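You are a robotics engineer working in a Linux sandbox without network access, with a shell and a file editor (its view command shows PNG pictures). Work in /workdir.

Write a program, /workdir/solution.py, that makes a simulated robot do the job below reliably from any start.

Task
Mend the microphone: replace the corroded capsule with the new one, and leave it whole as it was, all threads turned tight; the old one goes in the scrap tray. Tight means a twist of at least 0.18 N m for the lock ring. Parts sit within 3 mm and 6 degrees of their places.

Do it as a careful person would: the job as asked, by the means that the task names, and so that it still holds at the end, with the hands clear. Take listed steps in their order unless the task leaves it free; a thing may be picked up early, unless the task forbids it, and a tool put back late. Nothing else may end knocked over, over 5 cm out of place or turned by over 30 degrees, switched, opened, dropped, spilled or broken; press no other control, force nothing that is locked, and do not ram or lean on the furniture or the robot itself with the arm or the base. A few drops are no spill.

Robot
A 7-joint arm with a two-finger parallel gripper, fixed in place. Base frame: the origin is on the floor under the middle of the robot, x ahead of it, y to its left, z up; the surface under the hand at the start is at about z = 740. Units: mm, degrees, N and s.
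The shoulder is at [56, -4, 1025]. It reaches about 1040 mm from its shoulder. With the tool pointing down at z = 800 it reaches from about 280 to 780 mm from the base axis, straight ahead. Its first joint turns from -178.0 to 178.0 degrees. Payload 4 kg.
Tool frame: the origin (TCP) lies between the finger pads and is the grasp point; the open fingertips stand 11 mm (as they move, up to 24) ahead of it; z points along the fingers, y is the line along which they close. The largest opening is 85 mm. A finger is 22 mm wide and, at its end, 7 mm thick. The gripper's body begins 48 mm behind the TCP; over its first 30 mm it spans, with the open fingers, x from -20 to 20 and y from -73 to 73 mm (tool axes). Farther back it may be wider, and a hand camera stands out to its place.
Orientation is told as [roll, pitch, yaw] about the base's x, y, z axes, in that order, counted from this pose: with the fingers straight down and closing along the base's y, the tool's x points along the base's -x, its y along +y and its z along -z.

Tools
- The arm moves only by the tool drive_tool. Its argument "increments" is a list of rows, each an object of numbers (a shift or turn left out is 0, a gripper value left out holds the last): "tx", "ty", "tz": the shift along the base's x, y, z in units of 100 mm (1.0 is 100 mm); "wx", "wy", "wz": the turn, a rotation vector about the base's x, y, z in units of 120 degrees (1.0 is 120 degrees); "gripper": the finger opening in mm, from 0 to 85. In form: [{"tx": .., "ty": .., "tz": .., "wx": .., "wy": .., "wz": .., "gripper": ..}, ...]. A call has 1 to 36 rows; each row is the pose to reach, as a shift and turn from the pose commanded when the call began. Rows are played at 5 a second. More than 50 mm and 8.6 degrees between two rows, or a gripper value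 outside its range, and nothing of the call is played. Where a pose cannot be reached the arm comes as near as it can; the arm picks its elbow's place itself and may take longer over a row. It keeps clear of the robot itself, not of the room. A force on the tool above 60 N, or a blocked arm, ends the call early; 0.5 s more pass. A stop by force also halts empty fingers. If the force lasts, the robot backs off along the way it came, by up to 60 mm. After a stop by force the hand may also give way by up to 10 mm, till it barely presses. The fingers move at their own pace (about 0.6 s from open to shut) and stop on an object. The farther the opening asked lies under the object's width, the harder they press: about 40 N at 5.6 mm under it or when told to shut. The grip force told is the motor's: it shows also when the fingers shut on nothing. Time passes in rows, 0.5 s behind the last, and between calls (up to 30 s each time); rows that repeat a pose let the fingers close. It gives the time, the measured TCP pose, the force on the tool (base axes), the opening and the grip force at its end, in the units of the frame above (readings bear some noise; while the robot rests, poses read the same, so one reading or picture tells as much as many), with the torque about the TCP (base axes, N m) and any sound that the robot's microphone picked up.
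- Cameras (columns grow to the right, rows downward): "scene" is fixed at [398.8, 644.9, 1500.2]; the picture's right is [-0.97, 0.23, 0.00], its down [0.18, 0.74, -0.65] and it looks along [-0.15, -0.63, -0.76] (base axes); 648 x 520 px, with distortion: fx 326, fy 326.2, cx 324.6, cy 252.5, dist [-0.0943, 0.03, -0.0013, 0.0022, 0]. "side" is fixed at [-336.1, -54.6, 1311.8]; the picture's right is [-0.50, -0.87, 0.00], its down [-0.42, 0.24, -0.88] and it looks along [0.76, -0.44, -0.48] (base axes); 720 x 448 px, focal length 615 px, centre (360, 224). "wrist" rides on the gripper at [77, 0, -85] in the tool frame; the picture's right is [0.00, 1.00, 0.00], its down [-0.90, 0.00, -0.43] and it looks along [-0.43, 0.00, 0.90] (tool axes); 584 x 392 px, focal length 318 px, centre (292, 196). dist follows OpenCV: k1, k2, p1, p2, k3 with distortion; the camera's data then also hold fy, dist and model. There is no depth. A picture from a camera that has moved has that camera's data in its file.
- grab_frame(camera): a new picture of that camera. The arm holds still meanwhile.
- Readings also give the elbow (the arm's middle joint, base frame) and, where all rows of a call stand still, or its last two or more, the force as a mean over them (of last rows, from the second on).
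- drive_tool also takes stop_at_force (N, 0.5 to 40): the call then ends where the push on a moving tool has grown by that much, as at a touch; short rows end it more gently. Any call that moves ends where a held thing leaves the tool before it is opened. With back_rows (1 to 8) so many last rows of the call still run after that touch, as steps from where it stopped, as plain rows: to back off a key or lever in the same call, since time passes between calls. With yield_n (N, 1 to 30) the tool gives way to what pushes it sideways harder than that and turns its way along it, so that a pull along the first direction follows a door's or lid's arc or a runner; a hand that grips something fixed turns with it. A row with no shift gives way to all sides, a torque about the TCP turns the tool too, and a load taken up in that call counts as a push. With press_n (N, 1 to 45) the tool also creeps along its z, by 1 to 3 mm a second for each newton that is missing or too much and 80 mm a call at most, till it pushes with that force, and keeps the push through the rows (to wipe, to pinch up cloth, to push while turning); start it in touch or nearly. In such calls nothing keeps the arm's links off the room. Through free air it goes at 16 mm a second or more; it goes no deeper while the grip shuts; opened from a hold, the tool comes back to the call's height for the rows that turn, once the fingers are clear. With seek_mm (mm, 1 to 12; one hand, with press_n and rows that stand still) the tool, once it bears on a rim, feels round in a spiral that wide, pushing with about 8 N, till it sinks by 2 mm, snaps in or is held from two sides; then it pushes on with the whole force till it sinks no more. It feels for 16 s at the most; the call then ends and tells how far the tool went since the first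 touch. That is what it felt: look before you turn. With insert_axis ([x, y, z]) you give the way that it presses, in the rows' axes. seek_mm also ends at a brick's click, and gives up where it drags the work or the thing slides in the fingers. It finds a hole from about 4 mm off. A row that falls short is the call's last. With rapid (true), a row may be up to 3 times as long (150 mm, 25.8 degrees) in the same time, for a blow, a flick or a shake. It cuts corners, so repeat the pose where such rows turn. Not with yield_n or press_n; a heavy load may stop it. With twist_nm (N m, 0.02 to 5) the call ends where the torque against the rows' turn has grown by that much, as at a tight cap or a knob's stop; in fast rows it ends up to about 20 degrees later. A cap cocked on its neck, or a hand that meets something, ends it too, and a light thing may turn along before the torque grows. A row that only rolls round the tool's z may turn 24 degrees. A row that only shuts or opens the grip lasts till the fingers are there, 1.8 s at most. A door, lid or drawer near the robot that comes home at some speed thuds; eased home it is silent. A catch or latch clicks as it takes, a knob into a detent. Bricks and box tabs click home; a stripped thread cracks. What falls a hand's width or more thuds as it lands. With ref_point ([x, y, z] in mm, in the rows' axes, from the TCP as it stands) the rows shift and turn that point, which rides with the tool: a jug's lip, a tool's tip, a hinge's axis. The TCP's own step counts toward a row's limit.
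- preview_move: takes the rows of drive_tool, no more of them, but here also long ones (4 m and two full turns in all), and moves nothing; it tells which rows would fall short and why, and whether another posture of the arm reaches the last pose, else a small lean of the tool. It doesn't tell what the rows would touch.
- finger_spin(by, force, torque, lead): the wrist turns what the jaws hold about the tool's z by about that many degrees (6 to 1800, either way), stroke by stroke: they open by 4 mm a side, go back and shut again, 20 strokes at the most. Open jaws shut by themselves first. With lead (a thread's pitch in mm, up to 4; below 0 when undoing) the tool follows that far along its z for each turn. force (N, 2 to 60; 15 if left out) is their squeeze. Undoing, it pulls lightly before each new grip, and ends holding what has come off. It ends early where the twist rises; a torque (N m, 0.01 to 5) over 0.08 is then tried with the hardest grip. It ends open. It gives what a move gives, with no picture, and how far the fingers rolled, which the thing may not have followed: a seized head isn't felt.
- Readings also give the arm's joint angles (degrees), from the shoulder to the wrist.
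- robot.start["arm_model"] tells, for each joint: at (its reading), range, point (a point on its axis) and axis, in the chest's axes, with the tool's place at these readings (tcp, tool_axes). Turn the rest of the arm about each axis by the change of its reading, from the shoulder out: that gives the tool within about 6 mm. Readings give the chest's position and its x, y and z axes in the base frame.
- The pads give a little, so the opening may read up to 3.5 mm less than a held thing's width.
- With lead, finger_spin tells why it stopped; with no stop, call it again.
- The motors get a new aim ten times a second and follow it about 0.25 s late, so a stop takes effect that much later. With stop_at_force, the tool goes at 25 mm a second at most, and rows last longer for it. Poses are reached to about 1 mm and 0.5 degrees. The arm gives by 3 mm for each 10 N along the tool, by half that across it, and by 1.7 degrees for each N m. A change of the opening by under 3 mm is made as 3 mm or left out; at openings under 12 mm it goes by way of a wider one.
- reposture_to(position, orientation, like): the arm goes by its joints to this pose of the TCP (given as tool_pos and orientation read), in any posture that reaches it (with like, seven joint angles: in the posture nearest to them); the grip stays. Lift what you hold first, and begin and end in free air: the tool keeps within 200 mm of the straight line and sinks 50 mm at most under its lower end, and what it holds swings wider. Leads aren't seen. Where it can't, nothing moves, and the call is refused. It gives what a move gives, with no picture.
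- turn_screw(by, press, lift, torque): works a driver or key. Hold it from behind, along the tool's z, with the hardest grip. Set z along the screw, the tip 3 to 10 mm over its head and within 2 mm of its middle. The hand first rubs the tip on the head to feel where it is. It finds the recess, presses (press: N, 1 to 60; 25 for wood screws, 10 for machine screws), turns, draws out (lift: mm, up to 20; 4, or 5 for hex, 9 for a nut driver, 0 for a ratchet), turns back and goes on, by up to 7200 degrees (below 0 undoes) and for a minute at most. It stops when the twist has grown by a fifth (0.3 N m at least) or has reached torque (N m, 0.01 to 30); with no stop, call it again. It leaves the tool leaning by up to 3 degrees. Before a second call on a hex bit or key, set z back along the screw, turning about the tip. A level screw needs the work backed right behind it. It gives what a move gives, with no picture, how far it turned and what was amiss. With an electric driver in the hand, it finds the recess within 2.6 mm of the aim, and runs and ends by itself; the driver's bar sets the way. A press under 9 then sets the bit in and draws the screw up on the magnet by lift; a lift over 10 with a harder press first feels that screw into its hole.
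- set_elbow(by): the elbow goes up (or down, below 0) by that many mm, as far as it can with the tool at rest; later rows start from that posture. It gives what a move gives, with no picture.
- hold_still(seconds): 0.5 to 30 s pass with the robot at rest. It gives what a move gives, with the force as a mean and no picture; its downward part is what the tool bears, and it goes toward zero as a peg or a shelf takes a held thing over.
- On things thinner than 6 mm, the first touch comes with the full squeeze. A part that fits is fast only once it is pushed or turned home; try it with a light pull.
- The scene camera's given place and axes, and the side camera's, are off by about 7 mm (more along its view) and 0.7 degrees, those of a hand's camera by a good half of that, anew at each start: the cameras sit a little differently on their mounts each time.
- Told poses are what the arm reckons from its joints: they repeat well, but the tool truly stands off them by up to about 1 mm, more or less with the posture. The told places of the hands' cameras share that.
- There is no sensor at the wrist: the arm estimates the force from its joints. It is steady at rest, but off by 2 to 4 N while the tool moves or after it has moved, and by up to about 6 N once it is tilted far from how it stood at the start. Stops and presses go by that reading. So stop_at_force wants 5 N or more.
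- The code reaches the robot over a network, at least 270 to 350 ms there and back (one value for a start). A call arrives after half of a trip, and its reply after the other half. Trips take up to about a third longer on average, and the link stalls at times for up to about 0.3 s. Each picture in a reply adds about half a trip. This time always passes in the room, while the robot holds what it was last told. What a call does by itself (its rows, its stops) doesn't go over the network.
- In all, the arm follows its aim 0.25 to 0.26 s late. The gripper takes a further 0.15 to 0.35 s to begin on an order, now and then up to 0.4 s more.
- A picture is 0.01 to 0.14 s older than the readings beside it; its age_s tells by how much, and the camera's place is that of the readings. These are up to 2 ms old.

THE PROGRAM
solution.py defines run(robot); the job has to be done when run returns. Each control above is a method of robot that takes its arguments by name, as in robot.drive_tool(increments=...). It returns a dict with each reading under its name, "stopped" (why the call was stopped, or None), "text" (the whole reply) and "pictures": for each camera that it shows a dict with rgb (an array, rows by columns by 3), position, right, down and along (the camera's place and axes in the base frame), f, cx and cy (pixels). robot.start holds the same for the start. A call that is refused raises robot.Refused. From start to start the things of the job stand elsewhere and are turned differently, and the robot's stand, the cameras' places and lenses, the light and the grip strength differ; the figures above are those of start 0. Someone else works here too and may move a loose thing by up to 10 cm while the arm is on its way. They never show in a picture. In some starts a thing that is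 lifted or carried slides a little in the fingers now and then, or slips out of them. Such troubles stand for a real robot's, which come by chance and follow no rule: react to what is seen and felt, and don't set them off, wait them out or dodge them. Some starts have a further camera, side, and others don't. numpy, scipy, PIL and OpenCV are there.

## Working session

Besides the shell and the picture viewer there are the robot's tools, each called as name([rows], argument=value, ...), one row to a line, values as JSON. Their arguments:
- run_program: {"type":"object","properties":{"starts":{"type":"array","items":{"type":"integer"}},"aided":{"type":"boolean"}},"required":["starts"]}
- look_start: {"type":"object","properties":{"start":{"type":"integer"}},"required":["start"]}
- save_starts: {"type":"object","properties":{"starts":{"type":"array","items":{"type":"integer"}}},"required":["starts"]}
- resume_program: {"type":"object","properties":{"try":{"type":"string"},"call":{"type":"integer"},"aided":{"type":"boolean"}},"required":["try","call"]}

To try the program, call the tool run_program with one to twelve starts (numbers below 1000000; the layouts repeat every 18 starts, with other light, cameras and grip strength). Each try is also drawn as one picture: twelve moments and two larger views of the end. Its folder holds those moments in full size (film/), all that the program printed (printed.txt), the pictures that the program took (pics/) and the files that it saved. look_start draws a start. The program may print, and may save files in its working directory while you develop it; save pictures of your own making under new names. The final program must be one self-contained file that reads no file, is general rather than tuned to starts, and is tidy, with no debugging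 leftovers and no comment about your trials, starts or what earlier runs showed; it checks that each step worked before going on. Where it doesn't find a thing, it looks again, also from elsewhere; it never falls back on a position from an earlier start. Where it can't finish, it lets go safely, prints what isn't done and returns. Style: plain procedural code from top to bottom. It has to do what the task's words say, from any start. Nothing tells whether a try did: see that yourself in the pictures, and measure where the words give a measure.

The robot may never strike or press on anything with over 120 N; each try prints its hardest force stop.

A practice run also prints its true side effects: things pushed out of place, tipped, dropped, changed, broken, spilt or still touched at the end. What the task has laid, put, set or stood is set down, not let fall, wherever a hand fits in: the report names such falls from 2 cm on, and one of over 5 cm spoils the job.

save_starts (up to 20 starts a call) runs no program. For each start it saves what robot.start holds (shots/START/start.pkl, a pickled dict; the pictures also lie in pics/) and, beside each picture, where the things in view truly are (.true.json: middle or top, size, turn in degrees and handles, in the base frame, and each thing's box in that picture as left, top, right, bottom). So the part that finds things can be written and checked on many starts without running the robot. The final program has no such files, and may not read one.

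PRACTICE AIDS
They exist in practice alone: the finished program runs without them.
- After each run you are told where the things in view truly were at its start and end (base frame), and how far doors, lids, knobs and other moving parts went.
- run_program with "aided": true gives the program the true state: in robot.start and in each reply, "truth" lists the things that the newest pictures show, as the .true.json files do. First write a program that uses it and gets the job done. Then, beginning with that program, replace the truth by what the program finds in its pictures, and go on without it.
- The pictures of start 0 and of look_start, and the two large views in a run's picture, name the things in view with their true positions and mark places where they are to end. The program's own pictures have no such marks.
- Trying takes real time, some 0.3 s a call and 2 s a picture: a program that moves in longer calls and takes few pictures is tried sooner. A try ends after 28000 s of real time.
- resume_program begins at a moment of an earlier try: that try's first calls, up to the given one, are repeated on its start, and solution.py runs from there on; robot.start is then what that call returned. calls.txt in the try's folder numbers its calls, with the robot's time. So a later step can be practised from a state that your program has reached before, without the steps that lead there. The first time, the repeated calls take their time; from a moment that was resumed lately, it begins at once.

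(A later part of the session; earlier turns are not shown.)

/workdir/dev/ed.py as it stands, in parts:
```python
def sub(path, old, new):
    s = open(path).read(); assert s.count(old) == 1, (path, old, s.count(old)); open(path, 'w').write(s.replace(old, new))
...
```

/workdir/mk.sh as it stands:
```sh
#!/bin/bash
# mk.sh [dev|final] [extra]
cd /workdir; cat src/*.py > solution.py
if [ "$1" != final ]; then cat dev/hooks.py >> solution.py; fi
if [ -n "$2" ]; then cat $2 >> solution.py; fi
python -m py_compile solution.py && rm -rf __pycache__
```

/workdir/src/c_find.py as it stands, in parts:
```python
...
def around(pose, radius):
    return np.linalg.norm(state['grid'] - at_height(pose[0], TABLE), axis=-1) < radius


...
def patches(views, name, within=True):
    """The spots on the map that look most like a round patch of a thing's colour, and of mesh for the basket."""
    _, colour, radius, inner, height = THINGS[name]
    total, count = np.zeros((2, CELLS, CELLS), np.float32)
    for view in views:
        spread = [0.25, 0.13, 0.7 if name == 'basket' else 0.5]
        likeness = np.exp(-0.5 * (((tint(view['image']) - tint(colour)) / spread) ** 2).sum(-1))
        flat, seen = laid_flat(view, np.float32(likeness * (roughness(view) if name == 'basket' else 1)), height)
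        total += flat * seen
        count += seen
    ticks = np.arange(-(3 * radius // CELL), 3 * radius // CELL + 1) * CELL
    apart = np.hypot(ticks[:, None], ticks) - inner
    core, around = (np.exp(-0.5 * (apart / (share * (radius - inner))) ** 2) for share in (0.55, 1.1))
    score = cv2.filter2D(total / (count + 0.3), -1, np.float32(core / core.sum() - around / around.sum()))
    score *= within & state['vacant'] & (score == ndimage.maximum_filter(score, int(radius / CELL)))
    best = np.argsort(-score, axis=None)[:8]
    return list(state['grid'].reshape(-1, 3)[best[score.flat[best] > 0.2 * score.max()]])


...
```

```bash
cd /workdir && cat dev/hooks.py dev/resume.py dev/tools2.py dev/ed.py lg.sh dev/sv.py
```

```text
# ======== development hooks
import pickle as _pk, time as _tm, traceback as _tb
_log = open('log.txt', 'w')
_T = {}
_NAMES = {'microphone': 'studio microphone', 'holder': 'capsule holder', 'tray': 'scrap tray', 'new capsule': 'capsule', 'old capsule': 'corroded capsule',
          'foam': 'foam windshield', 'ring': 'lock ring', 'basket': 'mesh basket'}
np.set_printoptions(precision=1, suppress=True)
def _fmt(x):
    if isinstance(x, tuple) and len(x) == 2 and getattr(x[1], 'shape', None) == (3, 3):
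        return '<%s yaw %.1f tilt %.1f>' % (x[0], heading(x[1][:, 0]), np.degrees(np.arccos(np.clip(abs(x[1][2, 2]), 0, 1))))
    if isinstance(x, (tuple, list)): return '(' + ', '.join(_fmt(y) for y in x[:4]) + ')' if len(x) < 8 else '..'
    if isinstance(x, dict): return 'v%s' % x.get('n', '')
    if isinstance(x, np.ndarray): return str(x) if x.size < 10 else '..'
    if isinstance(x, float): return '%.2f' % x
    return str(x)
def _say(*a):
    print('  ' * _T.get('depth', 0) + ' '.join(x if isinstance(x, str) else _fmt(x) for x in a), file=_log, flush=True)
def _tr(name):
    for t in _T.get('truth') or []:
        if t['name'] == _NAMES.get(name) and 'centre' in t: return 'T %s y%s t%s' % (t['centre'], t['yaw'], t['tilt'])
    return ''
def _watch(r, n):
    tool = np.array(r['tool_pos'], float), rot('xyz', r['orientation']) @ hand(180)
    last = _T.setdefault('last', {})
    for name, full in _NAMES.items():
        t = next((t for t in r['truth'] or [] if t['name'] == full and 'centre' in t), None)
        if not t: continue
        c = np.array(t['centre'], float); held = state.get('held') == name
        _T.setdefault('rel', {})[name] = compose(inverse(tool), (c, rot('z', t['yaw']) @ rot('x', t['tilt'])))
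        if held:
            rel = compose(inverse(tool), (c, rot('z', t['yaw']) @ rot('x', t['tilt'])))
            was = last.get(name)
            if not was or was[0] != 'held': was = last[name] = ('held', _T.get('grip_rel', rel), _T.get('grip_tilt', t['tilt']))
            if distance(rel, was[1]) > 2.2 and r['finger_force'] > 0.8 or r['finger_force'] <= 0.8 and distance(rel, was[1]) > 15:
                _say('!! SLID', name, '#%d' % n, 'in tool', was[1][0], '->', rel[0], _tr(name), 'tool', tool, 'gap', r['finger_gap']); last[name] = ('held', rel, t['tilt'])
        else:
            was = last.get(name)
            if was and was[0] == 'free' and np.linalg.norm(c - was[1]) > 3.5: _say('!! MOVED', name, '#%d' % n, was[1], '->', _tr(name), 'tool', tool)
            if not was or was[0] != 'free' or np.linalg.norm(c - was[1]) > 3.5: last[name] = ('free', c)
class _Robot:
    def __init__(self, r): self._r = r; self.start = r.start; self.Refused = r.Refused; self.calls = 0; self.pics = 0
    def __getattr__(self, k):
        f = getattr(self._r, k)
        def call(**kw):
            r = f(**kw); self.calls += 1
            if 'truth' in r: _T['truth'] = r['truth']
            if 'truth' in r and 'tool_pos' in r: _watch(r, self.calls)
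            if k == 'grab_frame':
                self.pics += 1; _T['pic'] = r['pictures']['wrist']
            else:
                heard = [l for l in r['text'].split('\n') if l.startswith(('heard', 'fingers rolled')) or 'short' in l or 'since' in l]
                opts = {a: b for a, b in kw.items() if a != 'increments'}
                if heard or r['stopped'] or 'press_n' in opts or k != 'drive_tool' or abs(r['ft_force'][2]) > 8 or _T.get('verbose'):
                    _say('#%d' % self.calls, k, str(opts), 't', r['time_s'], str(r['tool_pos']), 'F', str(r['ft_force']), 'Mz', r['moment'][2], 'gap', r['finger_gap'], r['finger_force'], str(heard), (r['stopped'] or '')[:160])
            return r
        return call
def _wrap(name, after=None):
    f = globals()[name]
    def g(*a, **k):
        if name not in ('best_of', 'close_on', 'measure_hold', 'descend'): _say('>', name, *a, '#%d t%.0f' % (state['robot'].calls, state['reading']['time_s']))
        _T['depth'] = _T.get('depth', 0) + 1
        try: r = f(*a, **k)
        finally: _T['depth'] -= 1
        if r is not None or after: _say('<', name, r, *(after(*a) if after else ()))
        return r
    globals()[name] = g
_look = look
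def look():
    v = _look(); v['n'] = state['robot'].pics
    p = dict(_T['pic']); p['rgb'] = cv2.imencode('.png', p['rgb'])[1]
    p.update(tool=v['tool'], gap=state['reading']['finger_gap'], truth=_T.get('truth'), call=state['robot'].calls,
             state={k: x for k, x in state.items() if k in ('lens', 'held', 'hold', 'width', 'mat', 'shoulder', 'links')}, places=dict(places), fitted=list(fitted), fallen=list(fallen))
    _pk.dump(p, open('v%03d.pkl' % v['n'], 'wb'))
    return v
_fit = fit
def fit(views, model, pose, *a, **k):
    r = _fit(views, model, pose, *a, **k)
    if not _T.get('quiet'): _say('fit', views, 'moved', r[0][0] - pose[0], 'turn', turn_of(r[0][1] @ pose[1].T), 'q %.2f' % r[1])
    else: _T['qs'].append(round(float(r[1]), 2))
    return r
_search = search
def search(views, name, *a):
    _say('spots', str([s[:2].round().tolist() for s in a[0]])) if _T.get('verbose') else 0
    _T['quiet'] = True; _T['qs'] = []
    r = _search(views, name, *a); _T['quiet'] = False
    _say('search', name, r, str(sorted(_T['qs'])[::-1][:5]), _tr(name)); return r
_close_on = close_on
def close_on(name, *a):
    r = _close_on(name, *a)
    if name in _T.get('rel', {}): _T['grip_rel'] = _T['rel'][name]
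    else: _T.pop('grip_rel', None)
    return r
_held = lambda *a: ('hold', state.get('hold'), 'world', compose(tool_pose(), state['hold']) if state.get('hold') else None, _tr(state['held']))
for _n, _a in dict(find_microphone=lambda: (state['lens'], state['mat']), survey=None, locate=lambda n, *a: (places[n], _tr(n)), close_on=lambda *a: _held() + ('gap', state['reading']['finger_gap'], state['reading']['finger_force']), measure_hold=_held,
                   set_down=None, stand_up=None, find_lost=lambda: (str(list(places)), str(fitted)), plug_in=None, scrap=None, unscrew=None, screw_tight=None, in_tray=lambda: (_tr('old capsule'),), off_seat=lambda n: (_tr(n),), fell_back=None, press_home=lambda t: (_tr('new capsule'),), slide_on=lambda n, t: (_tr(n),), hover=None, descend=None,
                   take_off=None, scrap_old_capsule=None, bring_down=lambda n, *a: (_tr(n),), fit_new_capsule=None, put_back=None, best_of=None).items():
    if _n in globals(): _wrap(_n, _a)
_run = run
def run(robot):
    t0 = _tm.time(); r = _Robot(robot)
    try: _run(r)
    except Exception:
        _say(_tb.format_exc()); print(_tb.format_exc()[-120:])
    print('calls', r.calls, 'pics', r.pics, 'sim', state['reading']['time_s'], 'real', round(_tm.time() - t0))
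# resume.py RUN VIEW  -> prints python that restores the program's state from a saved view
import sys, pickle, glob, base64
p = pickle.load(open(sorted(glob.glob(f'/workdir/runs/{sys.argv[1]}*/v{int(sys.argv[2]):03d}.pkl'), key=len)[0], 'rb'))
blob = base64.b64encode(pickle.dumps({k: p[k] for k in ('state', 'places', 'fitted')})).decode()
print(f'''
def _restore(robot):
    import base64
    p = _pk.loads(base64.b64decode("{blob}"))
    state.update(p['state'], robot=robot); places.clear(); places.update(p['places']); fitted[:] = p['fitted']
    state['mat'] = state['mat'][0] if isinstance(state['mat'][0], tuple) else state['mat']; centre_map(state['mat'][0]); note(robot.start); _T['truth'] = robot.start.get('truth')
''')
import pickle, glob, sys, types, numpy as np, cv2
sys.path.insert(0,'/workdir/dev')
from mont import mont
def build(*names):
    M = types.ModuleType('M')
    files = sorted(glob.glob('/workdir/src/*.py'))
    exec(compile(''.join(open(f).read() for f in files), 'main', 'exec'), M.__dict__)
    M.state.update(lens=np.zeros(6), held=None, vacant=True, blocked=0, snapped=False, shoulder=np.array([56., -4, 1025]))
    return M
def load(M, path):
    p = pickle.load(open(path, 'rb')); v = M.make_view(p, p['tool'], p['gap']); v['truth'] = p.get('truth'); v['rgb'] = p['rgb']; v['gap'] = p['gap']; return v
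def truth(v, name):
    for t in v['truth'] or []:
        if t['name'] == name and 'centre' in t: return t
def draw(M, view, items, k=3, half=None, gamma=0.7, label=None):
    im = (np.clip(view['rgb'][:, :, ::-1] / 255., 0, 1) ** gamma * 255).astype(np.uint8)
    im = cv2.resize(im, None, fx=k, fy=k, interpolation=cv2.INTER_CUBIC); c = None
    for model, pose in items:
        if pose is None: continue
        px = M.outline(view, model, pose)[1]
        for u in px: cv2.circle(im, tuple(int(round((x + .5) * k - .5)) for x in u), 1, (0, 255, 0), -1)
        if c is None and len(px): c = ((px.min(0) + px.max(0)) / 2 * k).astype(int)
    if half:
        if c is None: c = np.array(im.shape[1::-1]) // 2
        im = cv2.copyMakeBorder(im, half, half, half, half, cv2.BORDER_CONSTANT); im = im[c[1]:c[1] + 2 * half, c[0]:c[0] + 2 * half].copy()
    if label: cv2.putText(im, label, (3, 14), 0, 0.5, (0, 255, 255), 1)
    return im
def loadv(M, run, n):
    p = pickle.load(open(sorted(glob.glob(f'/workdir/runs/{run}*/v{n:03d}.pkl'), key=len)[0], 'rb'))
    p['rgb'] = cv2.imdecode(p['rgb'], 1)
    M.state.update(p['state']); M.places.clear(); M.places.update(p['places']); M.fitted[:] = p['fitted']
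    if run[:3] <= '021':
        for k, dz in (('foam', 26), ('ring', 8), ('basket', 30)):
            if M.places.get(k): M.places[k] = M.raised(M.places[k], dz)
            if M.state['held'] == k: M.state['hold'] = M.compose(M.state['hold'], M.upright([0, 0, dz]))
    M.fallen[:] = p.get('fallen', [])
    if 'mat' in p['state']:
        if isinstance(M.state['mat'][0], tuple): M.state['mat'] = M.state['mat'][0]
        M.centre_map(M.state['mat'][0])
    v = M.make_view(p, p['tool'], p['gap']); v.update(truth=p['truth'], rgb=p['rgb'], gap=p['gap'], call=p['call'], n=n); return v
def heat(M, h): return cv2.applyColorMap(np.uint8(np.clip(h * 1.6, 0, 255)), cv2.COLORMAP_JET)
def sub(path, old, new):
    s = open(path).read(); assert s.count(old) == 1, (path, old, s.count(old)); open(path, 'w').write(s.replace(old, new))
def between(path, a, b, new):
    s = open(path).read(); i = s.index(a); j = s.index(b, i) if b else len(s); open(path, 'w').write(s[:i] + new + s[j:])
A, B, C, D, J, H = ['/workdir/' + p for p in ('src/a_base.py', 'src/b_see.py', 'src/c_find.py', 'src/d_move.py', 'src/e_job.py', 'dev/hooks.py')]
#!/bin/bash
# lg.sh run from to
grep -v "^ *fit (v.*q 0.[6-9]" $(ls -d runs/$1* | head -1)/log.txt | sed -n "${2:-1},${3:-999}p" | sed "s/stopped in row [0-9]*: the force.*/STOP/; s/; the commanded pose.*//; s/drive_tool //; s/^ *//; s/ \[\] / /" | cut -c1-${4:-200}
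# sv.py run cols scale n[:name] ...  draws known things on saved views
from tools2 import *
M=build(); run=sys.argv[1]; cols=int(sys.argv[2]); k=float(sys.argv[3]); ims=[]
for a in sys.argv[4:]:
    v=loadv(M,run,int(a)); items=[(M.model_of(n),p) for n,p in M.places.items() if p]
    im=draw(M,v,items,k,label=f'v{a} #{v["call"]}')
    if M.state['held']:
        for u in M.outline(dict(v,hidden=v['fingers']),M.THINGS[M.state['held']][0],M.compose(v['tool'],M.state['hold']))[1]: cv2.circle(im,tuple(int((x+.5)*k) for x in u),1,(255,0,255),-1)
    ims.append(im)
mont(ims,cols,'/workdir/v/m.png')
```

```bash
cd /workdir && python - <<'E'
import sys; sys.path.insert(0,'dev')
from ed import *
sub(C,"core, around = (","core, halo = (")
sub(C,"around / around.sum()","halo / halo.sum()")
E
./mk.sh dev && echo ok
```

```text
ok
```

run_program(starts=[1,3,7,8,16,17,18,29], aided=true)

```text
start 1: the program ran to its end; ended at 678 s after 233 calls; force stops 0; side effects: none; picture: runs/022_start1/film.png
truly, at the start (base frame, mm): studio microphone middle [385.0, -309.0, 783.0], turned -139.0 degrees; foam windshield middle [385.0, -309.0, 862.0], turned -139.0 degrees; capsule middle [275.0, -491.0, 750.0], turned -58.0 degrees; lock ring middle [385.0, -309.0, 820.0], turned -139.0 degrees; scrap tray top [573.0, -255.0, 744.0], turned 45.0 degrees; master tape middle [88.0, -428.0, 748.0], turned -132.0 degrees; safety tape middle [153.0, -493.0, 748.0], turned -139.0 degrees; label middle [290.0, -609.0, 815.0], turned -135.0 degrees; capsule holder middle [350.0, -463.0, 749.0], turned -135.0 degrees; drive middle [217.0, -557.0, 748.0], turned -133.0 degrees
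truly, at the end (base frame, mm): studio microphone middle [386.0, -309.0, 783.0], turned -139.0 degrees; foam windshield middle [386.0, -309.0, 862.0], turned -142.0 degrees; capsule middle [385.0, -309.0, 841.0], turned 41.0 degrees; lock ring middle [386.0, -309.0, 820.0], turned 60.0 degrees; corroded capsule middle [589.0, -240.0, 754.0], turned -44.0 degrees; scrap tray top [573.0, -254.0, 744.0], turned 45.0 degrees; capsule holder middle [349.0, -463.0, 749.0], turned -135.0 degrees; scrap tray middle [573.0, -254.0, 751.0], turned -135.0 degrees; leaflet middle [622.0, -493.0, 873.0], turned -133.0 degrees; fuse cap middle [555.0, -117.0, 753.0], turned -135.0 degrees; label middle [290.0, -609.0, 815.0], turned -135.0 degrees; screening can middle [650.0, -212.0, 769.0], turned -135.0 degrees; pointer knob middle [601.0, -163.0, 748.0], turned -135.0 degrees; terminal nut middle [509.0, -71.0, 748.0], turned -135.0 degrees; terminal nut middle [467.0, -28.0, 748.0], turned -135.0 degrees; safety tape middle [153.0, -493.0, 748.0], turned -139.0 degrees
truly, parts that move: mailer left inner wall turns from 90 (shut) to 0 (open) degrees: 0 at the start, 0 to 0 on the way, 0 at the end; mailer left wall top turns from 90 (shut) to 0 (open) degrees: 0 at the start, 0 to 0 on the way, 0 at the end; mailer left back ear turns from 90 (shut) to 0 (open) degrees: 0 at the start, 0 to 0 on the way, 0 at the end; mailer left outer wall turns from 90 (shut) to 0 (open) degrees: -0 at the start, -0 to -0 on the way, -0 at the end; mailer left lid wing turns from 90 (shut) to 0 (open) degrees: 0 at the start, 0 to 0 on the way, 0 at the end
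calls 233 pics 53 sim 677.9 real 734

start 3: the program ran to its end; ended at 881 s after 303 calls; force stops 0; side effects: none; picture: runs/022_start3/film.png
truly, at the start (base frame, mm): studio microphone middle [193.0, -520.0, 783.0], turned -178.0 degrees; foam windshield middle [193.0, -520.0, 862.0], turned -178.0 degrees; capsule middle [48.0, -685.0, 753.0], turned 13.0 degrees; lock ring middle [193.0, -520.0, 820.0], turned -178.0 degrees; scrap tray top [375.0, -635.0, 744.0], turned 0.0 degrees; terminal nut middle [460.0, -400.0, 748.0], turned 180.0 degrees; terminal nut middle [460.0, -460.0, 748.0], turned 180.0 degrees; fuse cap middle [460.0, -525.0, 753.0], turned 180.0 degrees; scrap tray middle [375.0, -635.0, 751.0], turned 180.0 degrees; capsule holder middle [55.0, -629.0, 749.0], turned -155.0 degrees; pointer knob middle [460.0, -590.0, 748.0], turned -180.0 degrees; lamp lens middle [530.0, -460.0, 749.0], turned 180.0 degrees
truly, at the end (base frame, mm): studio microphone middle [194.0, -520.0, 783.0], turned -178.0 degrees; foam windshield middle [193.0, -520.0, 862.0], turned -178.0 degrees; capsule middle [193.0, -520.0, 841.0], turned 2.0 degrees; lock ring middle [194.0, -520.0, 820.0], turned 2.0 degrees; corroded capsule middle [399.0, -639.0, 754.0], turned -89.0 degrees; scrap tray top [375.0, -636.0, 744.0], turned 0.0 degrees; capsule holder middle [55.0, -628.0, 749.0], turned -156.0 degrees; scrap tray middle [375.0, -636.0, 751.0], turned -180.0 degrees; label middle [-75.0, -686.0, 815.0], turned 180.0 degrees; fuse cap middle [460.0, -525.0, 753.0], turned 180.0 degrees; leaflet middle [260.0, -851.0, 873.0], turned -180.0 degrees; terminal nut middle [460.0, -460.0, 748.0], turned 180.0 degrees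; screening can middle [460.0, -660.0, 769.0], turned -180.0 degrees; pointer knob middle [460.0, -590.0, 748.0], turned -180.0 degrees; safety tape middle [-90.0, -507.0, 748.0], turned 176.0 degrees; drive middle [-90.0, -597.0, 748.0], turned -178.0 degrees
truly, parts that move: mailer left inner wall turns from 90 (shut) to 0 (open) degrees: 0 at the start, 0 to 0 on the way, 0 at the end; mailer left wall top turns from 90 (shut) to 0 (open) degrees: 0 at the start, 0 to 0 on the way, 0 at the end; mailer left outer wall turns from 90 (shut) to 0 (open) degrees: -0 at the start, -0 to -0 on the way, -0 at the end; mailer left lid wing turns from 90 (shut) to 0 (open) degrees: 0 at the start, 0 to 0 on the way, 0 at the end; mailer left back ear turns from 90 (shut) to 0 (open) degrees: 0 at the start, 0 to 0 on the way, 0 at the end
the basket slipped out of the fingers
calls 303 pics 68 sim 881.2 real 888

start 7: the program ran to its end; ended at 759 s after 252 calls; force stops 0; side effects: none; picture: runs/022_start7/film.png
truly, at the start (base frame, mm): studio microphone middle [517.0, -248.0, 783.0], turned -145.0 degrees; foam windshield middle [517.0, -248.0, 862.0], turned -145.0 degrees; capsule middle [361.0, -395.0, 750.0], turned -48.0 degrees; lock ring middle [517.0, -248.0, 820.0], turned -145.0 degrees; scrap tray top [679.0, -148.0, 744.0], turned 45.0 degrees; master tape middle [194.0, -322.0, 748.0], turned -132.0 degrees; safety tape middle [260.0, -387.0, 748.0], turned -139.0 degrees; label middle [396.0, -502.0, 815.0], turned -135.0 degrees; drive middle [323.0, -450.0, 748.0], turned -133.0 degrees; capsule holder middle [456.0, -357.0, 749.0], turned -135.0 degrees; mailer left inner wall middle [150.0, -449.0, 741.0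], turned to 0.0 degrees (shut 90.0, open 0.0)
truly, at the end (base frame, mm): studio microphone middle [516.0, -248.0, 783.0], turned -147.0 degrees; foam windshield middle [517.0, -247.0, 862.0], turned -147.0 degrees; capsule middle [516.0, -247.0, 841.0], turned -147.0 degrees; lock ring middle [516.0, -248.0, 820.0], turned 16.0 degrees; corroded capsule middle [696.0, -130.0, 754.0], turned -44.0 degrees; scrap tray top [679.0, -148.0, 744.0], turned 45.0 degrees; capsule holder middle [456.0, -357.0, 749.0], turned -135.0 degrees; leaflet middle [770.0, -337.0, 873.0], turned -133.0 degrees; scrap tray middle [679.0, -148.0, 751.0], turned -135.0 degrees; label middle [396.0, -502.0, 815.0], turned -135.0 degrees; screening can middle [757.0, -106.0, 769.0], turned -135.0 degrees; pointer knob middle [707.0, -57.0, 748.0], turned -135.0 degrees; fuse cap middle [661.0, -11.0, 753.0], turned -135.0 degrees; label feeder middle [425.0, -531.0, 777.0], turned -135.0 degrees; drive middle [323.0, -450.0, 748.0], turned -133.0 degrees; safety tape middle [260.0, -387.0, 748.0], turned -139.0 degrees
truly, parts that move: mailer left inner wall turns from 90 (shut) to 0 (open) degrees: 0 at the start, 0 to 0 on the way, 0 at the end; mailer left wall top turns from 90 (shut) to 0 (open) degrees: 0 at the start, 0 to 0 on the way, 0 at the end; mailer left back ear turns from 90 (shut) to 0 (open) degrees: 0 at the start, 0 to 0 on the way, 0 at the end; mailer left outer wall turns from 90 (shut) to 0 (open) degrees: -0 at the start, -0 to -0 on the way, -0 at the end; mailer left lid wing turns from 90 (shut) to 0 (open) degrees: 0 at the start, 0 to 0 on the way, 0 at the end
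calls 252 pics 56 sim 758.3 real 767

start 8: the program ran to its end; ended at 720 s after 236 calls; force stops 0; side effects: none; picture: runs/022_start8/film.png
truly, at the start (base frame, mm): studio microphone middle [159.0, -611.0, 783.0], turned -172.0 degrees; foam windshield middle [159.0, -611.0, 862.0], turned -172.0 degrees; capsule middle [17.0, -761.0, 750.0], turned 24.0 degrees; lock ring middle [159.0, -611.0, 820.0], turned -172.0 degrees; scrap tray top [325.0, -685.0, 744.0], turned 0.0 degrees; terminal nut middle [410.0, -450.0, 748.0], turned 180.0 degrees; terminal nut middle [410.0, -510.0, 748.0], turned 180.0 degrees; fuse cap middle [410.0, -575.0, 753.0], turned 180.0 degrees; lamp lens middle [480.0, -510.0, 749.0], turned 180.0 degrees; scrap tray middle [325.0, -685.0, 751.0], turned 180.0 degrees; pointer knob middle [410.0, -640.0, 748.0], turned -180.0 degrees; pointer knob middle [480.0, -575.0, 748.0], turned -180.0 degrees
truly, at the end (base frame, mm): studio microphone middle [159.0, -611.0, 783.0], turned -172.0 degrees; foam windshield middle [159.0, -612.0, 862.0], turned -156.0 degrees; capsule middle [158.0, -611.0, 841.0], turned -172.0 degrees; lock ring middle [159.0, -611.0, 820.0], turned 126.0 degrees; corroded capsule middle [301.0, -687.0, 754.0], turned -91.0 degrees; scrap tray top [325.0, -686.0, 744.0], turned 0.0 degrees; capsule holder middle [20.0, -675.0, 749.0], turned -180.0 degrees; scrap tray middle [325.0, -686.0, 751.0], turned 180.0 degrees; leaflet middle [160.0, -895.0, 873.0], turned -180.0 degrees; screening can middle [410.0, -710.0, 769.0], turned -180.0 degrees; label middle [-125.0, -736.0, 815.0], turned 180.0 degrees; fuse cap middle [410.0, -575.0, 753.0], turned 180.0 degrees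; pointer knob middle [410.0, -640.0, 748.0], turned -180.0 degrees; terminal nut middle [410.0, -510.0, 748.0], turned 180.0 degrees; terminal nut middle [410.0, -450.0, 748.0], turned 180.0 degrees; label feeder middle [-125.0, -776.0, 777.0], turned 180.0 degrees
truly, parts that move: mailer left inner wall turns from 90 (shut) to 0 (open) degrees: 0 at the start, 0 to 0 on the way, 0 at the end; mailer left wall top turns from 90 (shut) to 0 (open) degrees: 0 at the start, 0 to 0 on the way, 0 at the end; mailer left lid wing turns from 90 (shut) to 0 (open) degrees: 0 at the start, 0 to 0 on the way, 0 at the end; mailer left back ear turns from 90 (shut) to 0 (open) degrees: 0 at the start, 0 to 0 on the way, 0 at the end; mailer left outer wall turns from 90 (shut) to 0 (open) degrees: -0 at the start, -0 to -0 on the way, -0 at the end; mailer left front ear turns from 90 (shut) to 0 (open) degrees: -0 at the start, -0 to -0 on the way, -0 at the end
calls 236 pics 53 sim 720.3 real 750

start 16: the program ran to its end; ended at 562 s after 203 calls; force stops 0; side effects: none; picture: runs/022_start16/film.png
truly, at the start (base frame, mm): studio microphone middle [144.0, -447.0, 783.0], turned 177.0 degrees; foam windshield middle [144.0, -447.0, 862.0], turned 177.0 degrees; capsule middle [174.0, -595.0, 750.0], turned 129.0 degrees; lock ring middle [144.0, -447.0, 820.0], turned 177.0 degrees; scrap tray top [275.0, -585.0, 744.0], turned 0.0 degrees; scrap tray middle [275.0, -585.0, 751.0], turned 180.0 degrees; fuse cap middle [360.0, -475.0, 753.0], turned 180.0 degrees; terminal nut middle [360.0, -410.0, 748.0], turned 180.0 degrees; terminal nut middle [360.0, -350.0, 748.0], turned 180.0 degrees; capsule holder middle [-30.0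, -575.0, 749.0], turned -180.0 degrees; pointer knob middle [360.0, -540.0, 748.0], turned -180.0 degrees; screening can middle [360.0, -610.0, 769.0], turned -180.0 degrees; leaflet middle [157.0, -779.0, 873.0], turned 175.0 degrees; lamp lens middle [430.0, -410.0, 749.0], turned 180.0 degrees; pointer knob middle [430.0, -475.0, 748.0], turned -180.0 degrees; pointer knob middle [430.0, -540.0, 748.0], turned -180.0 degrees
truly, at the end (base frame, mm): studio microphone middle [143.0, -444.0, 783.0], turned 176.0 degrees; mesh basket middle [143.0, -444.0, 850.0], turned -167.0 degrees; foam windshield middle [104.0, -566.0, 768.0], turned 168.0 degrees; capsule middle [143.0, -444.0, 841.0], turned -4.0 degrees; lock ring middle [21.0, -360.0, 748.0], turned -16.0 degrees; corroded capsule middle [292.0, -583.0, 754.0], turned -89.0 degrees; scrap tray top [275.0, -585.0, 744.0], turned 0.0 degrees; master tape middle [-190.0, -365.0, 748.0], turned -177.0 degrees; capsule holder middle [-30.0, -575.0, 749.0], turned 180.0 degrees; safety tape middle [-190.0, -457.0, 748.0], turned 176.0 degrees; drive middle [-190.0, -547.0, 748.0], turned -178.0 degrees; label middle [-175.0, -636.0, 815.0], turned 180.0 degrees; terminal nut middle [360.0, -350.0, 748.0], turned 180.0 degrees; scrap tray middle [275.0, -585.0, 751.0], turned 180.0 degrees; terminal nut middle [360.0, -410.0, 748.0], turned 180.0 degrees; mailer left inner wall middle [-312.0, -424.0, 741.0], turned to 0.0 degrees (shut 90.0, open 0.0)
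truly, parts that move: mailer left lid wing turns from 90 (shut) to 0 (open) degrees: 0 at the start, 0 to 0 on the way, 0 at the end; mailer left back ear turns from 90 (shut) to 0 (open) degrees: 0 at the start, 0 to 0 on the way, 0 at the end; mailer left inner wall turns from 90 (shut) to 0 (open) degrees: 0 at the start, 0 to 0 on the way, 0 at the end; mailer left wall top turns from 90 (shut) to 0 (open) degrees: 0 at the start, 0 to 0 on the way, 0 at the end; mailer left outer wall turns from 90 (shut) to 0 (open) degrees: -0 at the start, -0 to -0 on the way, -0 at the end
^^^^^^^^
  File "solution.py", line 808, in best_of
    raise RuntimeError(lack)
RuntimeError: the ring is out of reach

calls 203 pics 51 sim 561.6 real 579

start 17: the program ran to its end; ended at 443 s after 147 calls; force stops 0; side effects: none; picture: runs/022_start17/film.png
truly, at the start (base frame, mm): studio microphone middle [216.0, -597.0, 783.0], turned -168.0 degrees; foam windshield middle [216.0, -597.0, 862.0], turned -168.0 degrees; capsule middle [101.0, -626.0, 750.0], turned 8.0 degrees; lock ring middle [216.0, -597.0, 820.0], turned -168.0 degrees; scrap tray top [325.0, -735.0, 744.0], turned 0.0 degrees; terminal nut middle [410.0, -500.0, 748.0], turned 180.0 degrees
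truly, at the end (base frame, mm): studio microphone middle [216.0, -597.0, 783.0], turned -168.0 degrees; mesh basket middle [113.0, -518.0, 770.0], turned -178.0 degrees; foam windshield middle [132.0, -697.0, 768.0], turned -178.0 degrees; capsule middle [18.0, -726.0, 773.0], turned -81.0 degrees; lock ring middle [72.0, -597.0, 748.0], turned -180.0 degrees; corroded capsule middle [314.0, -727.0, 759.0], turned -125.0 degrees; scrap tray top [325.0, -736.0, 744.0], turned 0.0 degrees; capsule holder middle [20.0, -725.0, 749.0], turned 180.0 degrees; label middle [-125.0, -786.0, 815.0], turned 180.0 degrees; label feeder middle [-125.0, -826.0, 777.0], turned 180.0 degrees; drive middle [-140.0, -697.0, 748.0], turned -178.0 degrees; safety tape middle [-140.0, -607.0, 748.0], turned 176.0 degrees; leaflet middle [221.0, -911.0, 873.0], turned 180.0 degrees; master tape middle [-140.0, -515.0, 748.0], turned -177.0 degrees; scrap tray middle [325.0, -736.0, 751.0], turned -180.0 degrees; mailer left inner wall middle [-262.0, -574.0, 741.0], turned to 0.0 degrees (shut 90.0, open 0.0)
truly, parts that move: mailer left inner wall turns from 90 (shut) to 0 (open) degrees: 0 at the start, 0 to 0 on the way, 0 at the end; mailer left wall top turns from 90 (shut) to 0 (open) degrees: 0 at the start, 0 to 0 on the way, 0 at the end; mailer left back ear turns from 90 (shut) to 0 (open) degrees: 0 at the start, 0 to 0 on the way, 0 at the end
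^^^^^^
  File "solution.py", line 808, in best_of
    raise RuntimeError(lack)
RuntimeError: the holder is out of reach

calls 147 pics 33 sim 441.9 real 464

start 18: the program ran to its end; ended at 727 s after 246 calls; force stops 0; side effects: none; picture: runs/022_start18/film.png
truly, at the start (base frame, mm): studio microphone middle [226.0, -388.0, 783.0], turned -167.0 degrees; foam windshield middle [226.0, -388.0, 862.0], turned -167.0 degrees; capsule middle [103.0, -546.0, 750.0], turned -20.0 degrees; lock ring middle [226.0, -388.0, 820.0], turned -167.0 degrees; scrap tray top [375.0, -535.0, 744.0], turned 0.0 degrees; safety tape middle [-90.0, -407.0, 748.0], turned 176.0 degrees; master tape middle [-90.0, -315.0, 748.0], turned -177.0 degrees; label middle [-75.0, -586.0, 815.0], turned 180.0 degrees; drive middle [-90.0, -497.0, 748.0], turned -178.0 degrees; mailer left inner wall middle [-212.0, -374.0, 741.0], turned to 0.0 degrees (shut 90.0, open 0.0); mailer left wall top middle [-249.0, -374.0, 741.0], turned to 0.0 degrees (shut 90.0, open 0.0); mailer left outer wall middle [-287.0, -374.0, 741.0], turned to -0.0 degrees (shut 90.0, open 0.0); label feeder middle [-75.0, -626.0, 777.0], turned 180.0 degrees; capsule holder middle [48.0, -558.0, 749.0], turned -174.0 degrees; mailer left front ear middle [-301.0, -286.0, 741.0], turned to -0.0 degrees (shut 90.0, open 0.0); mailer left back ear middle [-301.0, -461.0, 741.0], turned to 0.0 degrees (shut 90.0, open 0.0)
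truly, at the end (base frame, mm): studio microphone middle [226.0, -388.0, 783.0], turned -167.0 degrees; foam windshield middle [227.0, -388.0, 862.0], turned -166.0 degrees; capsule middle [227.0, -388.0, 841.0], turned 13.0 degrees; lock ring middle [226.0, -388.0, 820.0], turned -2.0 degrees; corroded capsule middle [392.0, -533.0, 754.0], turned -89.0 degrees; scrap tray top [376.0, -536.0, 744.0], turned 0.0 degrees; scrap tray middle [376.0, -536.0, 751.0], turned -180.0 degrees; fuse cap middle [460.0, -425.0, 753.0], turned 180.0 degrees; terminal nut middle [460.0, -360.0, 748.0], turned 180.0 degrees; capsule holder middle [48.0, -558.0, 749.0], turned -174.0 degrees; terminal nut middle [460.0, -300.0, 748.0], turned 180.0 degrees; pointer knob middle [460.0, -490.0, 748.0], turned -180.0 degrees; screening can middle [460.0, -560.0, 769.0], turned -180.0 degrees; leaflet middle [238.0, -730.0, 873.0], turned 176.0 degrees; lamp lens middle [530.0, -360.0, 749.0], turned 180.0 degrees; pointer knob middle [530.0, -425.0, 748.0], turned -180.0 degrees
truly, parts that move: mailer left inner wall turns from 90 (shut) to 0 (open) degrees: 0 at the start, 0 to 0 on the way, 0 at the end; mailer left wall top turns from 90 (shut) to 0 (open) degrees: 0 at the start, 0 to 0 on the way, 0 at the end; mailer left outer wall turns from 90 (shut) to 0 (open) degrees: -0 at the start, -0 to -0 on the way, -0 at the end; mailer left front ear turns from 90 (shut) to 0 (open) degrees: -0 at the start, -0 to -0 on the way, -0 at the end; mailer left back ear turns from 90 (shut) to 0 (open) degrees: 0 at the start, 0 to 0 on the way, 0 at the end; mailer left lid wing turns from 90 (shut) to 0 (open) degrees: 0 at the start, 0 to 0 on the way, 0 at the end
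calls 246 pics 57 sim 726.7 real 801

start 29: the program ran to its end; ended at 713 s after 239 calls; force stops 0; side effects: none; picture: runs/022_start29/film.png
truly, at the start (base frame, mm): studio microphone middle [476.0, -290.0, 783.0], turned -133.0 degrees; foam windshield middle [476.0, -290.0, 862.0], turned -133.0 degrees; capsule middle [314.0, -395.0, 750.0], turned -143.0 degrees; lock ring middle [476.0, -290.0, 820.0], turned -133.0 degrees; scrap tray top [643.0, -184.0, 744.0], turned 45.0 degrees; scrap tray middle [643.0, -184.0, 751.0], turned -135.0 degrees; leaflet middle [718.0, -394.0, 873.0], turned -137.0 degrees; capsule holder middle [311.0, -326.0, 749.0], turned -140.0 degrees; screening can middle [721.0, -141.0, 769.0], turned -135.0 degrees; fuse cap middle [626.0, -46.0, 753.0], turned -135.0 degrees; pointer knob middle [672.0, -92.0, 748.0], turned -135.0 degrees; label middle [361.0, -538.0, 815.0], turned -135.0 degrees; terminal nut middle [580.0, 0.0, 748.0], turned -135.0 degrees; terminal nut middle [537.0, 42.0, 748.0], turned -135.0 degrees; screening can middle [771.0, -92.0, 769.0], turned -135.0 degrees; pointer knob middle [721.0, -42.0, 748.0], turned -135.0 degrees
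truly, at the end (base frame, mm): studio microphone middle [475.0, -290.0, 783.0], turned -133.0 degrees; foam windshield middle [475.0, -291.0, 862.0], turned -148.0 degrees; capsule middle [475.0, -290.0, 841.0], turned 47.0 degrees; lock ring middle [475.0, -290.0, 820.0], turned 5.0 degrees; corroded capsule middle [663.0, -166.0, 754.0], turned -44.0 degrees; scrap tray top [644.0, -184.0, 744.0], turned 45.0 degrees; leaflet middle [718.0, -394.0, 873.0], turned -137.0 degrees; capsule holder middle [311.0, -326.0, 749.0], turned -140.0 degrees; label middle [361.0, -538.0, 815.0], turned -135.0 degrees; scrap tray middle [644.0, -184.0, 751.0], turned -135.0 degrees; screening can middle [721.0, -141.0, 769.0], turned -135.0 degrees; label feeder middle [390.0, -566.0, 777.0], turned -135.0 degrees; drive middle [288.0, -486.0, 748.0], turned -133.0 degrees; pointer knob middle [672.0, -92.0, 748.0], turned -135.0 degrees; fuse cap middle [626.0, -46.0, 753.0], turned -135.0 degrees; safety tape middle [224.0, -422.0, 748.0], turned -139.0 degrees
truly, parts that move: mailer left inner wall turns from 90 (shut) to 0 (open) degrees: 0 at the start, 0 to 0 on the way, 0 at the end; mailer left wall top turns from 90 (shut) to 0 (open) degrees: 0 at the start, 0 to 0 on the way, 0 at the end; mailer left outer wall turns from 90 (shut) to 0 (open) degrees: -0 at the start, -0 to -0 on the way, -0 at the end; mailer left back ear turns from 90 (shut) to 0 (open) degrees: 0 at the start, 0 to 0 on the way, 0 at the end; mailer left lid wing turns from 90 (shut) to 0 (open) degrees: 0 at the start, 0 to 0 on the way, 0 at the end; mailer left front ear turns from 90 (shut) to 0 (open) degrees: -0 at the start, -0 to -0 on the way, -0 at the end
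calls 239 pics 54 sim 713.3 real 759
```

```bash
cd /workdir && echo ==16 && grep -n "!!" runs/022_start16/log.txt | cut -c1-220; tail -40 runs/022_start16/log.txt | cut -c1-200; echo ==17; grep -n "!!" runs/022_start17/log.txt | cut -c1-220;  tail -50 runs/022_start17/log.txt | cut -c1-200
```

```text
==16
93:  !! SLID ring #111 in tool [ 0.1  0.2 16.2] -> [ 1.1  0.4 13.8] T [144.0, -446.0, 919.0] y-151.0 t0 tool <[ 144.4 -447.   932.8] yaw 130.8 tilt 0.4> gap 56.70
123:  !! MOVED old capsule #146 [ 264. -584.  765.] -> T [292.0, -583.0, 754.0] y-89.0 t100 tool <[ 262.4 -584.5  836.7] yaw -89.8 tilt 12.1>
190:  !! MOVED ring #195 [   5. -446.  748.] -> T [20.0, -367.0, 748.0] y-16.0 t0 tool <[   5.2 -446.   808.9] yaw -97.3 tilt 0.2>
196:      !! MOVED ring #197 [  20. -367.  748.] -> T [21.0, -360.0, 748.0] y-16.0 t0 tool <[   3.9 -446.1  945.6] yaw -97.3 tilt 0.2>
    < locate (v47) <[   4.5 -445.9  748. ] yaw -10.0 tilt 0.0> T [5.0, -446.0, 748.0] y-11.0 t0
  < stand_up True
  < best_of (15, <[   4.5 -445.9  764. ] yaw -97.1 tilt 0.0>)
  !! MOVED ring #195 [   5. -446.  748.] -> T [20.0, -367.0, 748.0] y-16.0 t0 tool <[   5.2 -446.   808.9] yaw -97.3 tilt 0.2>
  fit (v48) moved [-1.  -0.3  0. ] turn [0. 0. 0.] q 0.00
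< put_back False
> put_back ring #196 t546
  > stand_up ring #196 t546
    > locate ring False #196 t546
      !! MOVED ring #197 [  20. -367.  748.] -> T [21.0, -360.0, 748.0] y-16.0 t0 tool <[   3.9 -446.1  945.6] yaw -97.3 tilt 0.2>
      fit (v49) moved [ 0. -0.  0.] turn [0. 0. 0.] q 0.00
      search ring <[  21.2 -359.7  748. ] yaw 0.0 tilt 0.0> [0.87, 0.35, 0.17, 0.17, 0.15] T [21.0, -360.0, 748.0] y-16.0 t0
      fit (v50, v51) moved [0.  0.4 0. ] turn [0. 0. 0.] q 0.79
    < locate (v50, v51) <[  21.3 -359.3  748. ] yaw 0.0 tilt 0.0> T [21.0, -360.0, 748.0] y-16.0 t0
  < stand_up True
Traceback (most recent call last):
  File "solution.py", line 1336, in run
    try: _run(r)
         ~~~~^^^
  File "solution.py", line 1232, in run
    attempt(put_back, name)
    ~~~~~~~^^^^^^^^^^^^^^^^
  File "solution.py", line 1203, in attempt
    if step(name):
       ~~~~^^^^^^
  File "solution.py", line 1297, in g
    try: r = f(*a, **k)
             ~^^^^^^^^^
  File "solution.py", line 1177, in put_back
    tool = best_of([(min(clearance(room, points, tool), 15), tool) for tool in tools if workable(tool)],
           ~~~~~~~^^^^^^^^^^^^^^^^^^^^^^^^^^^^^^^^^^^^^^^^^^^^^^^^^^^^^^^^^^^^^^^^^^^^^^^^^^^^^^^^^^^^^^
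  File "solution.py", line 1297, in g
    try: r = f(*a, **k)
             ~^^^^^^^^^
  File "solution.py", line 808, in best_of
    raise RuntimeError(lack)
RuntimeError: the ring is out of reach

==17
22:      !! SLID new capsule #43 in tool [-8.9  0.4 14.6] -> [-7.8 -1.4 21.6] T [81.0, -618.0, 750.0] y-101.0 t100 tool <[  73.  -616.7  771.5] yaw -179.9 tilt 0.5> gap 32.30
94:  !! SLID ring #103 in tool [ 0.8  0.4 15.8] -> [-0.4 -0.5 17.6] T [216.0, -597.0, 916.0] y10.0 t1 tool <[ 216.3 -596.5  933.6] yaw 104.8 tilt 0.3> gap 57.60
  < locate (v28) <[ 215.5 -596.5  740. ] yaw 12.2 tilt 0.0> T [216.0, -597.0, 783.0] y-168.0 t0
    < descend 0.30
  < close_on True hold <[ 0.  0. 10.] yaw -0.1 tilt 0.1> world <[ 215.4 -596.8  849.8] yaw 12.0 tilt 0.2> T [216.0, -597.0, 842.0] y12.0 t0 gap 12.00 41.80
  #129 drive_tool {} t 402.00 [215.7, -596.6, 884.9] F [1.0, 1.1, -0.4] Mz -0.02 gap 12.00 41.60 ['heard: pop'] 
  > locate tray #130 t404
    fit (v29) moved [ 0.8 -0.6  0. ] turn [ 0.  0. -0.] q 0.80
  < locate (v29) <[ 324.1 -734.5  740. ] yaw -0.1 tilt 0.0> T [325.0, -735.0, 751.0] y180.0 t0
    #136 drive_tool {'stop_at_force': 7} t 419.00 [310.9, -734.4, 786.6] F [3.1, 1.0, 1.3] Mz -0.04 gap 12.00 41.60 [] stopped in row 8: the force on the tool changed by as much as was asked; the comm
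  < descend -0.19
  > in_tray #138 t422
    > locate tray #138 t422
      fit (v30) moved [ 0.2 -0.8  0. ] turn [0.  0.  0.2] q 0.82
    < locate (v30) <[ 324.3 -735.4  740. ] yaw 0.1 tilt 0.0> T [325.0, -736.0, 751.0] y-180.0 t0
  < in_tray 425.00 T [314.0, -727.0, 759.0] y-125.0 t79
< scrap True
> plug_in new capsule #140 t425
  > locate microphone True #140 t425
    fit (v31, v32) moved [-0.2  0.2  0. ] turn [0. 0. 0.] q 0.96
    fit (v31, v32) moved [0. 0. 0.] turn [0.  0.  0.5] q 0.91
  < locate (v31, v32) <[ 215.3 -596.3  740. ] yaw 12.5 tilt 0.0> T [216.0, -597.0, 783.0] y-168.0 t0
  > stand_up new capsule #145 t438
    > locate new capsule False #145 t438
      fit (v33) moved [0.5 0.1 0. ] turn [-0.   0.3  2. ] q 0.69
    < locate (v33) <[  18.2 -726.2  782. ] yaw -79.3 tilt 0.2> T [18.0, -726.0, 773.0] y-81.0 t0
  < stand_up True
Traceback (most recent call last):
  File "solution.py", line 1336, in run
    try: _run(r)
         ~~~~^^^
  File "solution.py", line 1230, in run
    attempt(plug_in, 'new capsule')
    ~~~~~~~^^^^^^^^^^^^^^^^^^^^^^^^
  File "solution.py", line 1203, in attempt
    if step(name):
       ~~~~^^^^^^
  File "solution.py", line 1297, in g
    try: r = f(*a, **k)
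             ~^^^^^^^^^
  File "solution.py", line 1150, in plug_in
    tool = best_of([(min(clearance(room, points, tool), 15) - abs(twist_of(tool)) / 90, tool)
           ~~~~~~~^^^^^^^^^^^^^^^^^^^^^^^^^^^^^^^^^^^^^^^^^^^^^^^^^^^^^^^^^^^^^^^^^^^^^^^^^^^
  File "solution.py", line 1297, in g
    try: r = f(*a, **k)
             ~^^^^^^^^^
  File "solution.py", line 808, in best_of
    raise RuntimeError(lack)
RuntimeError: the holder is out of reach
```

```bash
cd /workdir && for s in 1 3 7 8 18 29; do echo == $s; grep -n "!!" runs/022_start$s/log.txt | cut -c1-240; done; grep -n "find_lost" runs/022_start3/log.txt
```

```text
== 1
92:    !! SLID ring #102 in tool [-1.   0.  15.9] -> [-0.5 -0.  18.2] T [497.0, -372.0, 776.0] y79.0 t0 tool <[ 497.5 -372.1  794.2] yaw -3.2 tilt 0.1> gap 57.60
121:  !! MOVED old capsule #133 [ 567. -262.  766.] -> T [589.0, -240.0, 754.0] y-44.0 t100 tool <[ 564.  -265.1  835.9] yaw -44.9 tilt 12.0>
230:    !! SLID foam #224 in tool [0.2 0.3 3.3] -> [ 0.7  0.  -3.8] T [386.0, -310.0, 876.0] y-142.0 t2 tool <[ 385.5 -309.5  872.2] yaw -41.0 tilt 0.1> gap 56.80
== 3
116:    !! SLID old capsule #129 in tool [ 1.2 -0.  17.8] -> [ 0.2 -0.2 20.8] T [375.0, -636.0, 924.0] y-63.0 t6 tool <[ 374.  -634.2  944.7] yaw -63.4 tilt 5.2> gap 12.20
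122:  !! MOVED old capsule #136 [ 365. -640.  767.] -> T [399.0, -639.0, 754.0] y-89.0 t100 tool <[ 360.8 -635.8  839.3] yaw -90.3 tilt 10.9>
171:    !! SLID basket #173 in tool [-0.2 -0.5 15.2] -> [ -4.6 -24.5 101.7] T [86.0, -513.0, 763.0] y75.0 t94 tool <[  62.2 -517.7  864.9] yaw -89.7 tilt 0.4> gap 0.00
290:    !! SLID foam #293 in tool [ 0.1 -0.5  4.7] -> [ 0.2 -0.4  2. ] T [194.0, -521.0, 904.0] y-178.0 t1 tool <[ 193.6 -520.8  906. ] yaw -83.0 tilt 0.1> gap 57.40
== 7
133:  !! MOVED old capsule #152 [ 672. -154.  766.] -> T [696.0, -130.0, 754.0] y-44.0 t100 tool <[ 669.9 -157.6  836.8] yaw -44.9 tilt 11.9>
218:    !! SLID ring #222 in tool [ 1.  -0.2 16.2] -> [-0.8 -0.2 18.6] T [516.0, -248.0, 820.0] y16.0 t0 tool <[ 515.1 -248.   838.6] yaw -157.8 tilt 0.4> gap 57.80
243:    !! SLID foam #242 in tool [ 1.5 -0.1  2.9] -> [ 2.  -0.9 -0.2] T [517.0, -247.0, 905.0] y-147.0 t1 tool <[ 514.8 -246.9  904.8] yaw -27.0 tilt 0.2> gap 56.80
== 8
120:  !! MOVED old capsule #136 [ 335. -688.  766.] -> T [301.0, -687.0, 755.0] y-91.0 t98 tool <[ 337.6 -685.9  836.7] yaw -90.0 tilt 12.7>
228:    !! SLID foam #226 in tool [1.  0.2 2.4] -> [ 0.8 -0.4 -0.2] T [159.0, -612.0, 903.0] y-156.0 t2 tool <[ 158.4 -611.3  902.8] yaw -77.4 tilt 0.3> gap 56.50
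== 18
75:      !! SLID foam #84 in tool [0.5 0.  3. ] -> [ 0.3  0.2 -2.3] T [225.0, -517.0, 780.0] y-178.0 t0 tool <[ 225.1 -516.7  777.7] yaw -76.5 tilt 0.1> gap 56.70
105:    !! SLID basket #116 in tool [-0.1 -0.4 16.2] -> [ 0.1 -0.1 21.6] T [365.0, -397.0, 794.0] y-158.0 t0 tool <[ 364.9 -397.   815.6] yaw -56.8 tilt 0.1> gap 40.90
117:  !! SLID old capsule #128 in tool [-1.2 -0.1 18.4] -> [-0.9  0.2 22.6] T [226.0, -388.0, 863.0] y12.0 t0 tool <[ 226.8 -387.6  885.6] yaw 11.8 tilt 0.0> gap 12.10
120:    !! SLID old capsule #130 in tool [-0.9  0.2 22.6] -> [-1.2 -0.  27.4] T [375.0, -533.0, 917.0] y-60.0 t1 tool <[ 375.6 -534.   944.4] yaw -59.7 tilt 0.1> gap 12.10
126:  !! MOVED old capsule #137 [ 364. -534.  767.] -> T [392.0, -533.0, 755.0] y-89.0 t100 tool <[ 362.4 -534.5  845. ] yaw -89.9 tilt 12.0>
170:  !! MOVED basket #169 [ 365. -397.  770.] -> T [368.0, -455.0, 770.0] y-158.0 t0 tool <[ 365.5 -396.3  831.1] yaw -52.4 tilt 0.2>
245:    !! SLID foam #234 in tool [ 0.8 -0.1  2.9] -> [ 0.8 -0.   5.2] T [227.0, -388.0, 935.0] y-166.0 t0 tool <[ 226.6 -387.3  940.2] yaw -62.3 tilt 0.3> gap 49.90
249:    !! SLID foam #238 in tool [ 0.8 -0.   5.2] -> [ 0.6 -0.2  2.8] T [227.0, -388.0, 863.0] y-165.0 t1 tool <[ 226.5 -387.6  865.8] yaw -62.3 tilt 0.3> gap 57.40
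== 29
121:  !! MOVED old capsule #139 [ 637. -192.  766.] -> T [662.0, -166.0, 755.0] y-44.0 t100 tool <[ 633.6 -193.4  835.9] yaw -45.4 tilt 12.0>
231:    !! SLID foam #231 in tool [0.4 0.5 3.3] -> [ 0.9 -0.1  1. ] T [476.0, -291.0, 863.0] y-148.0 t0 tool <[ 475.2 -290.5  864. ] yaw -36.2 tilt 0.4> gap 58.00
174:> find_lost #174 t495
182:< find_lost None ['microphone', 'holder', 'tray', 'foam', 'ring', 'basket'] ['new capsule']
```

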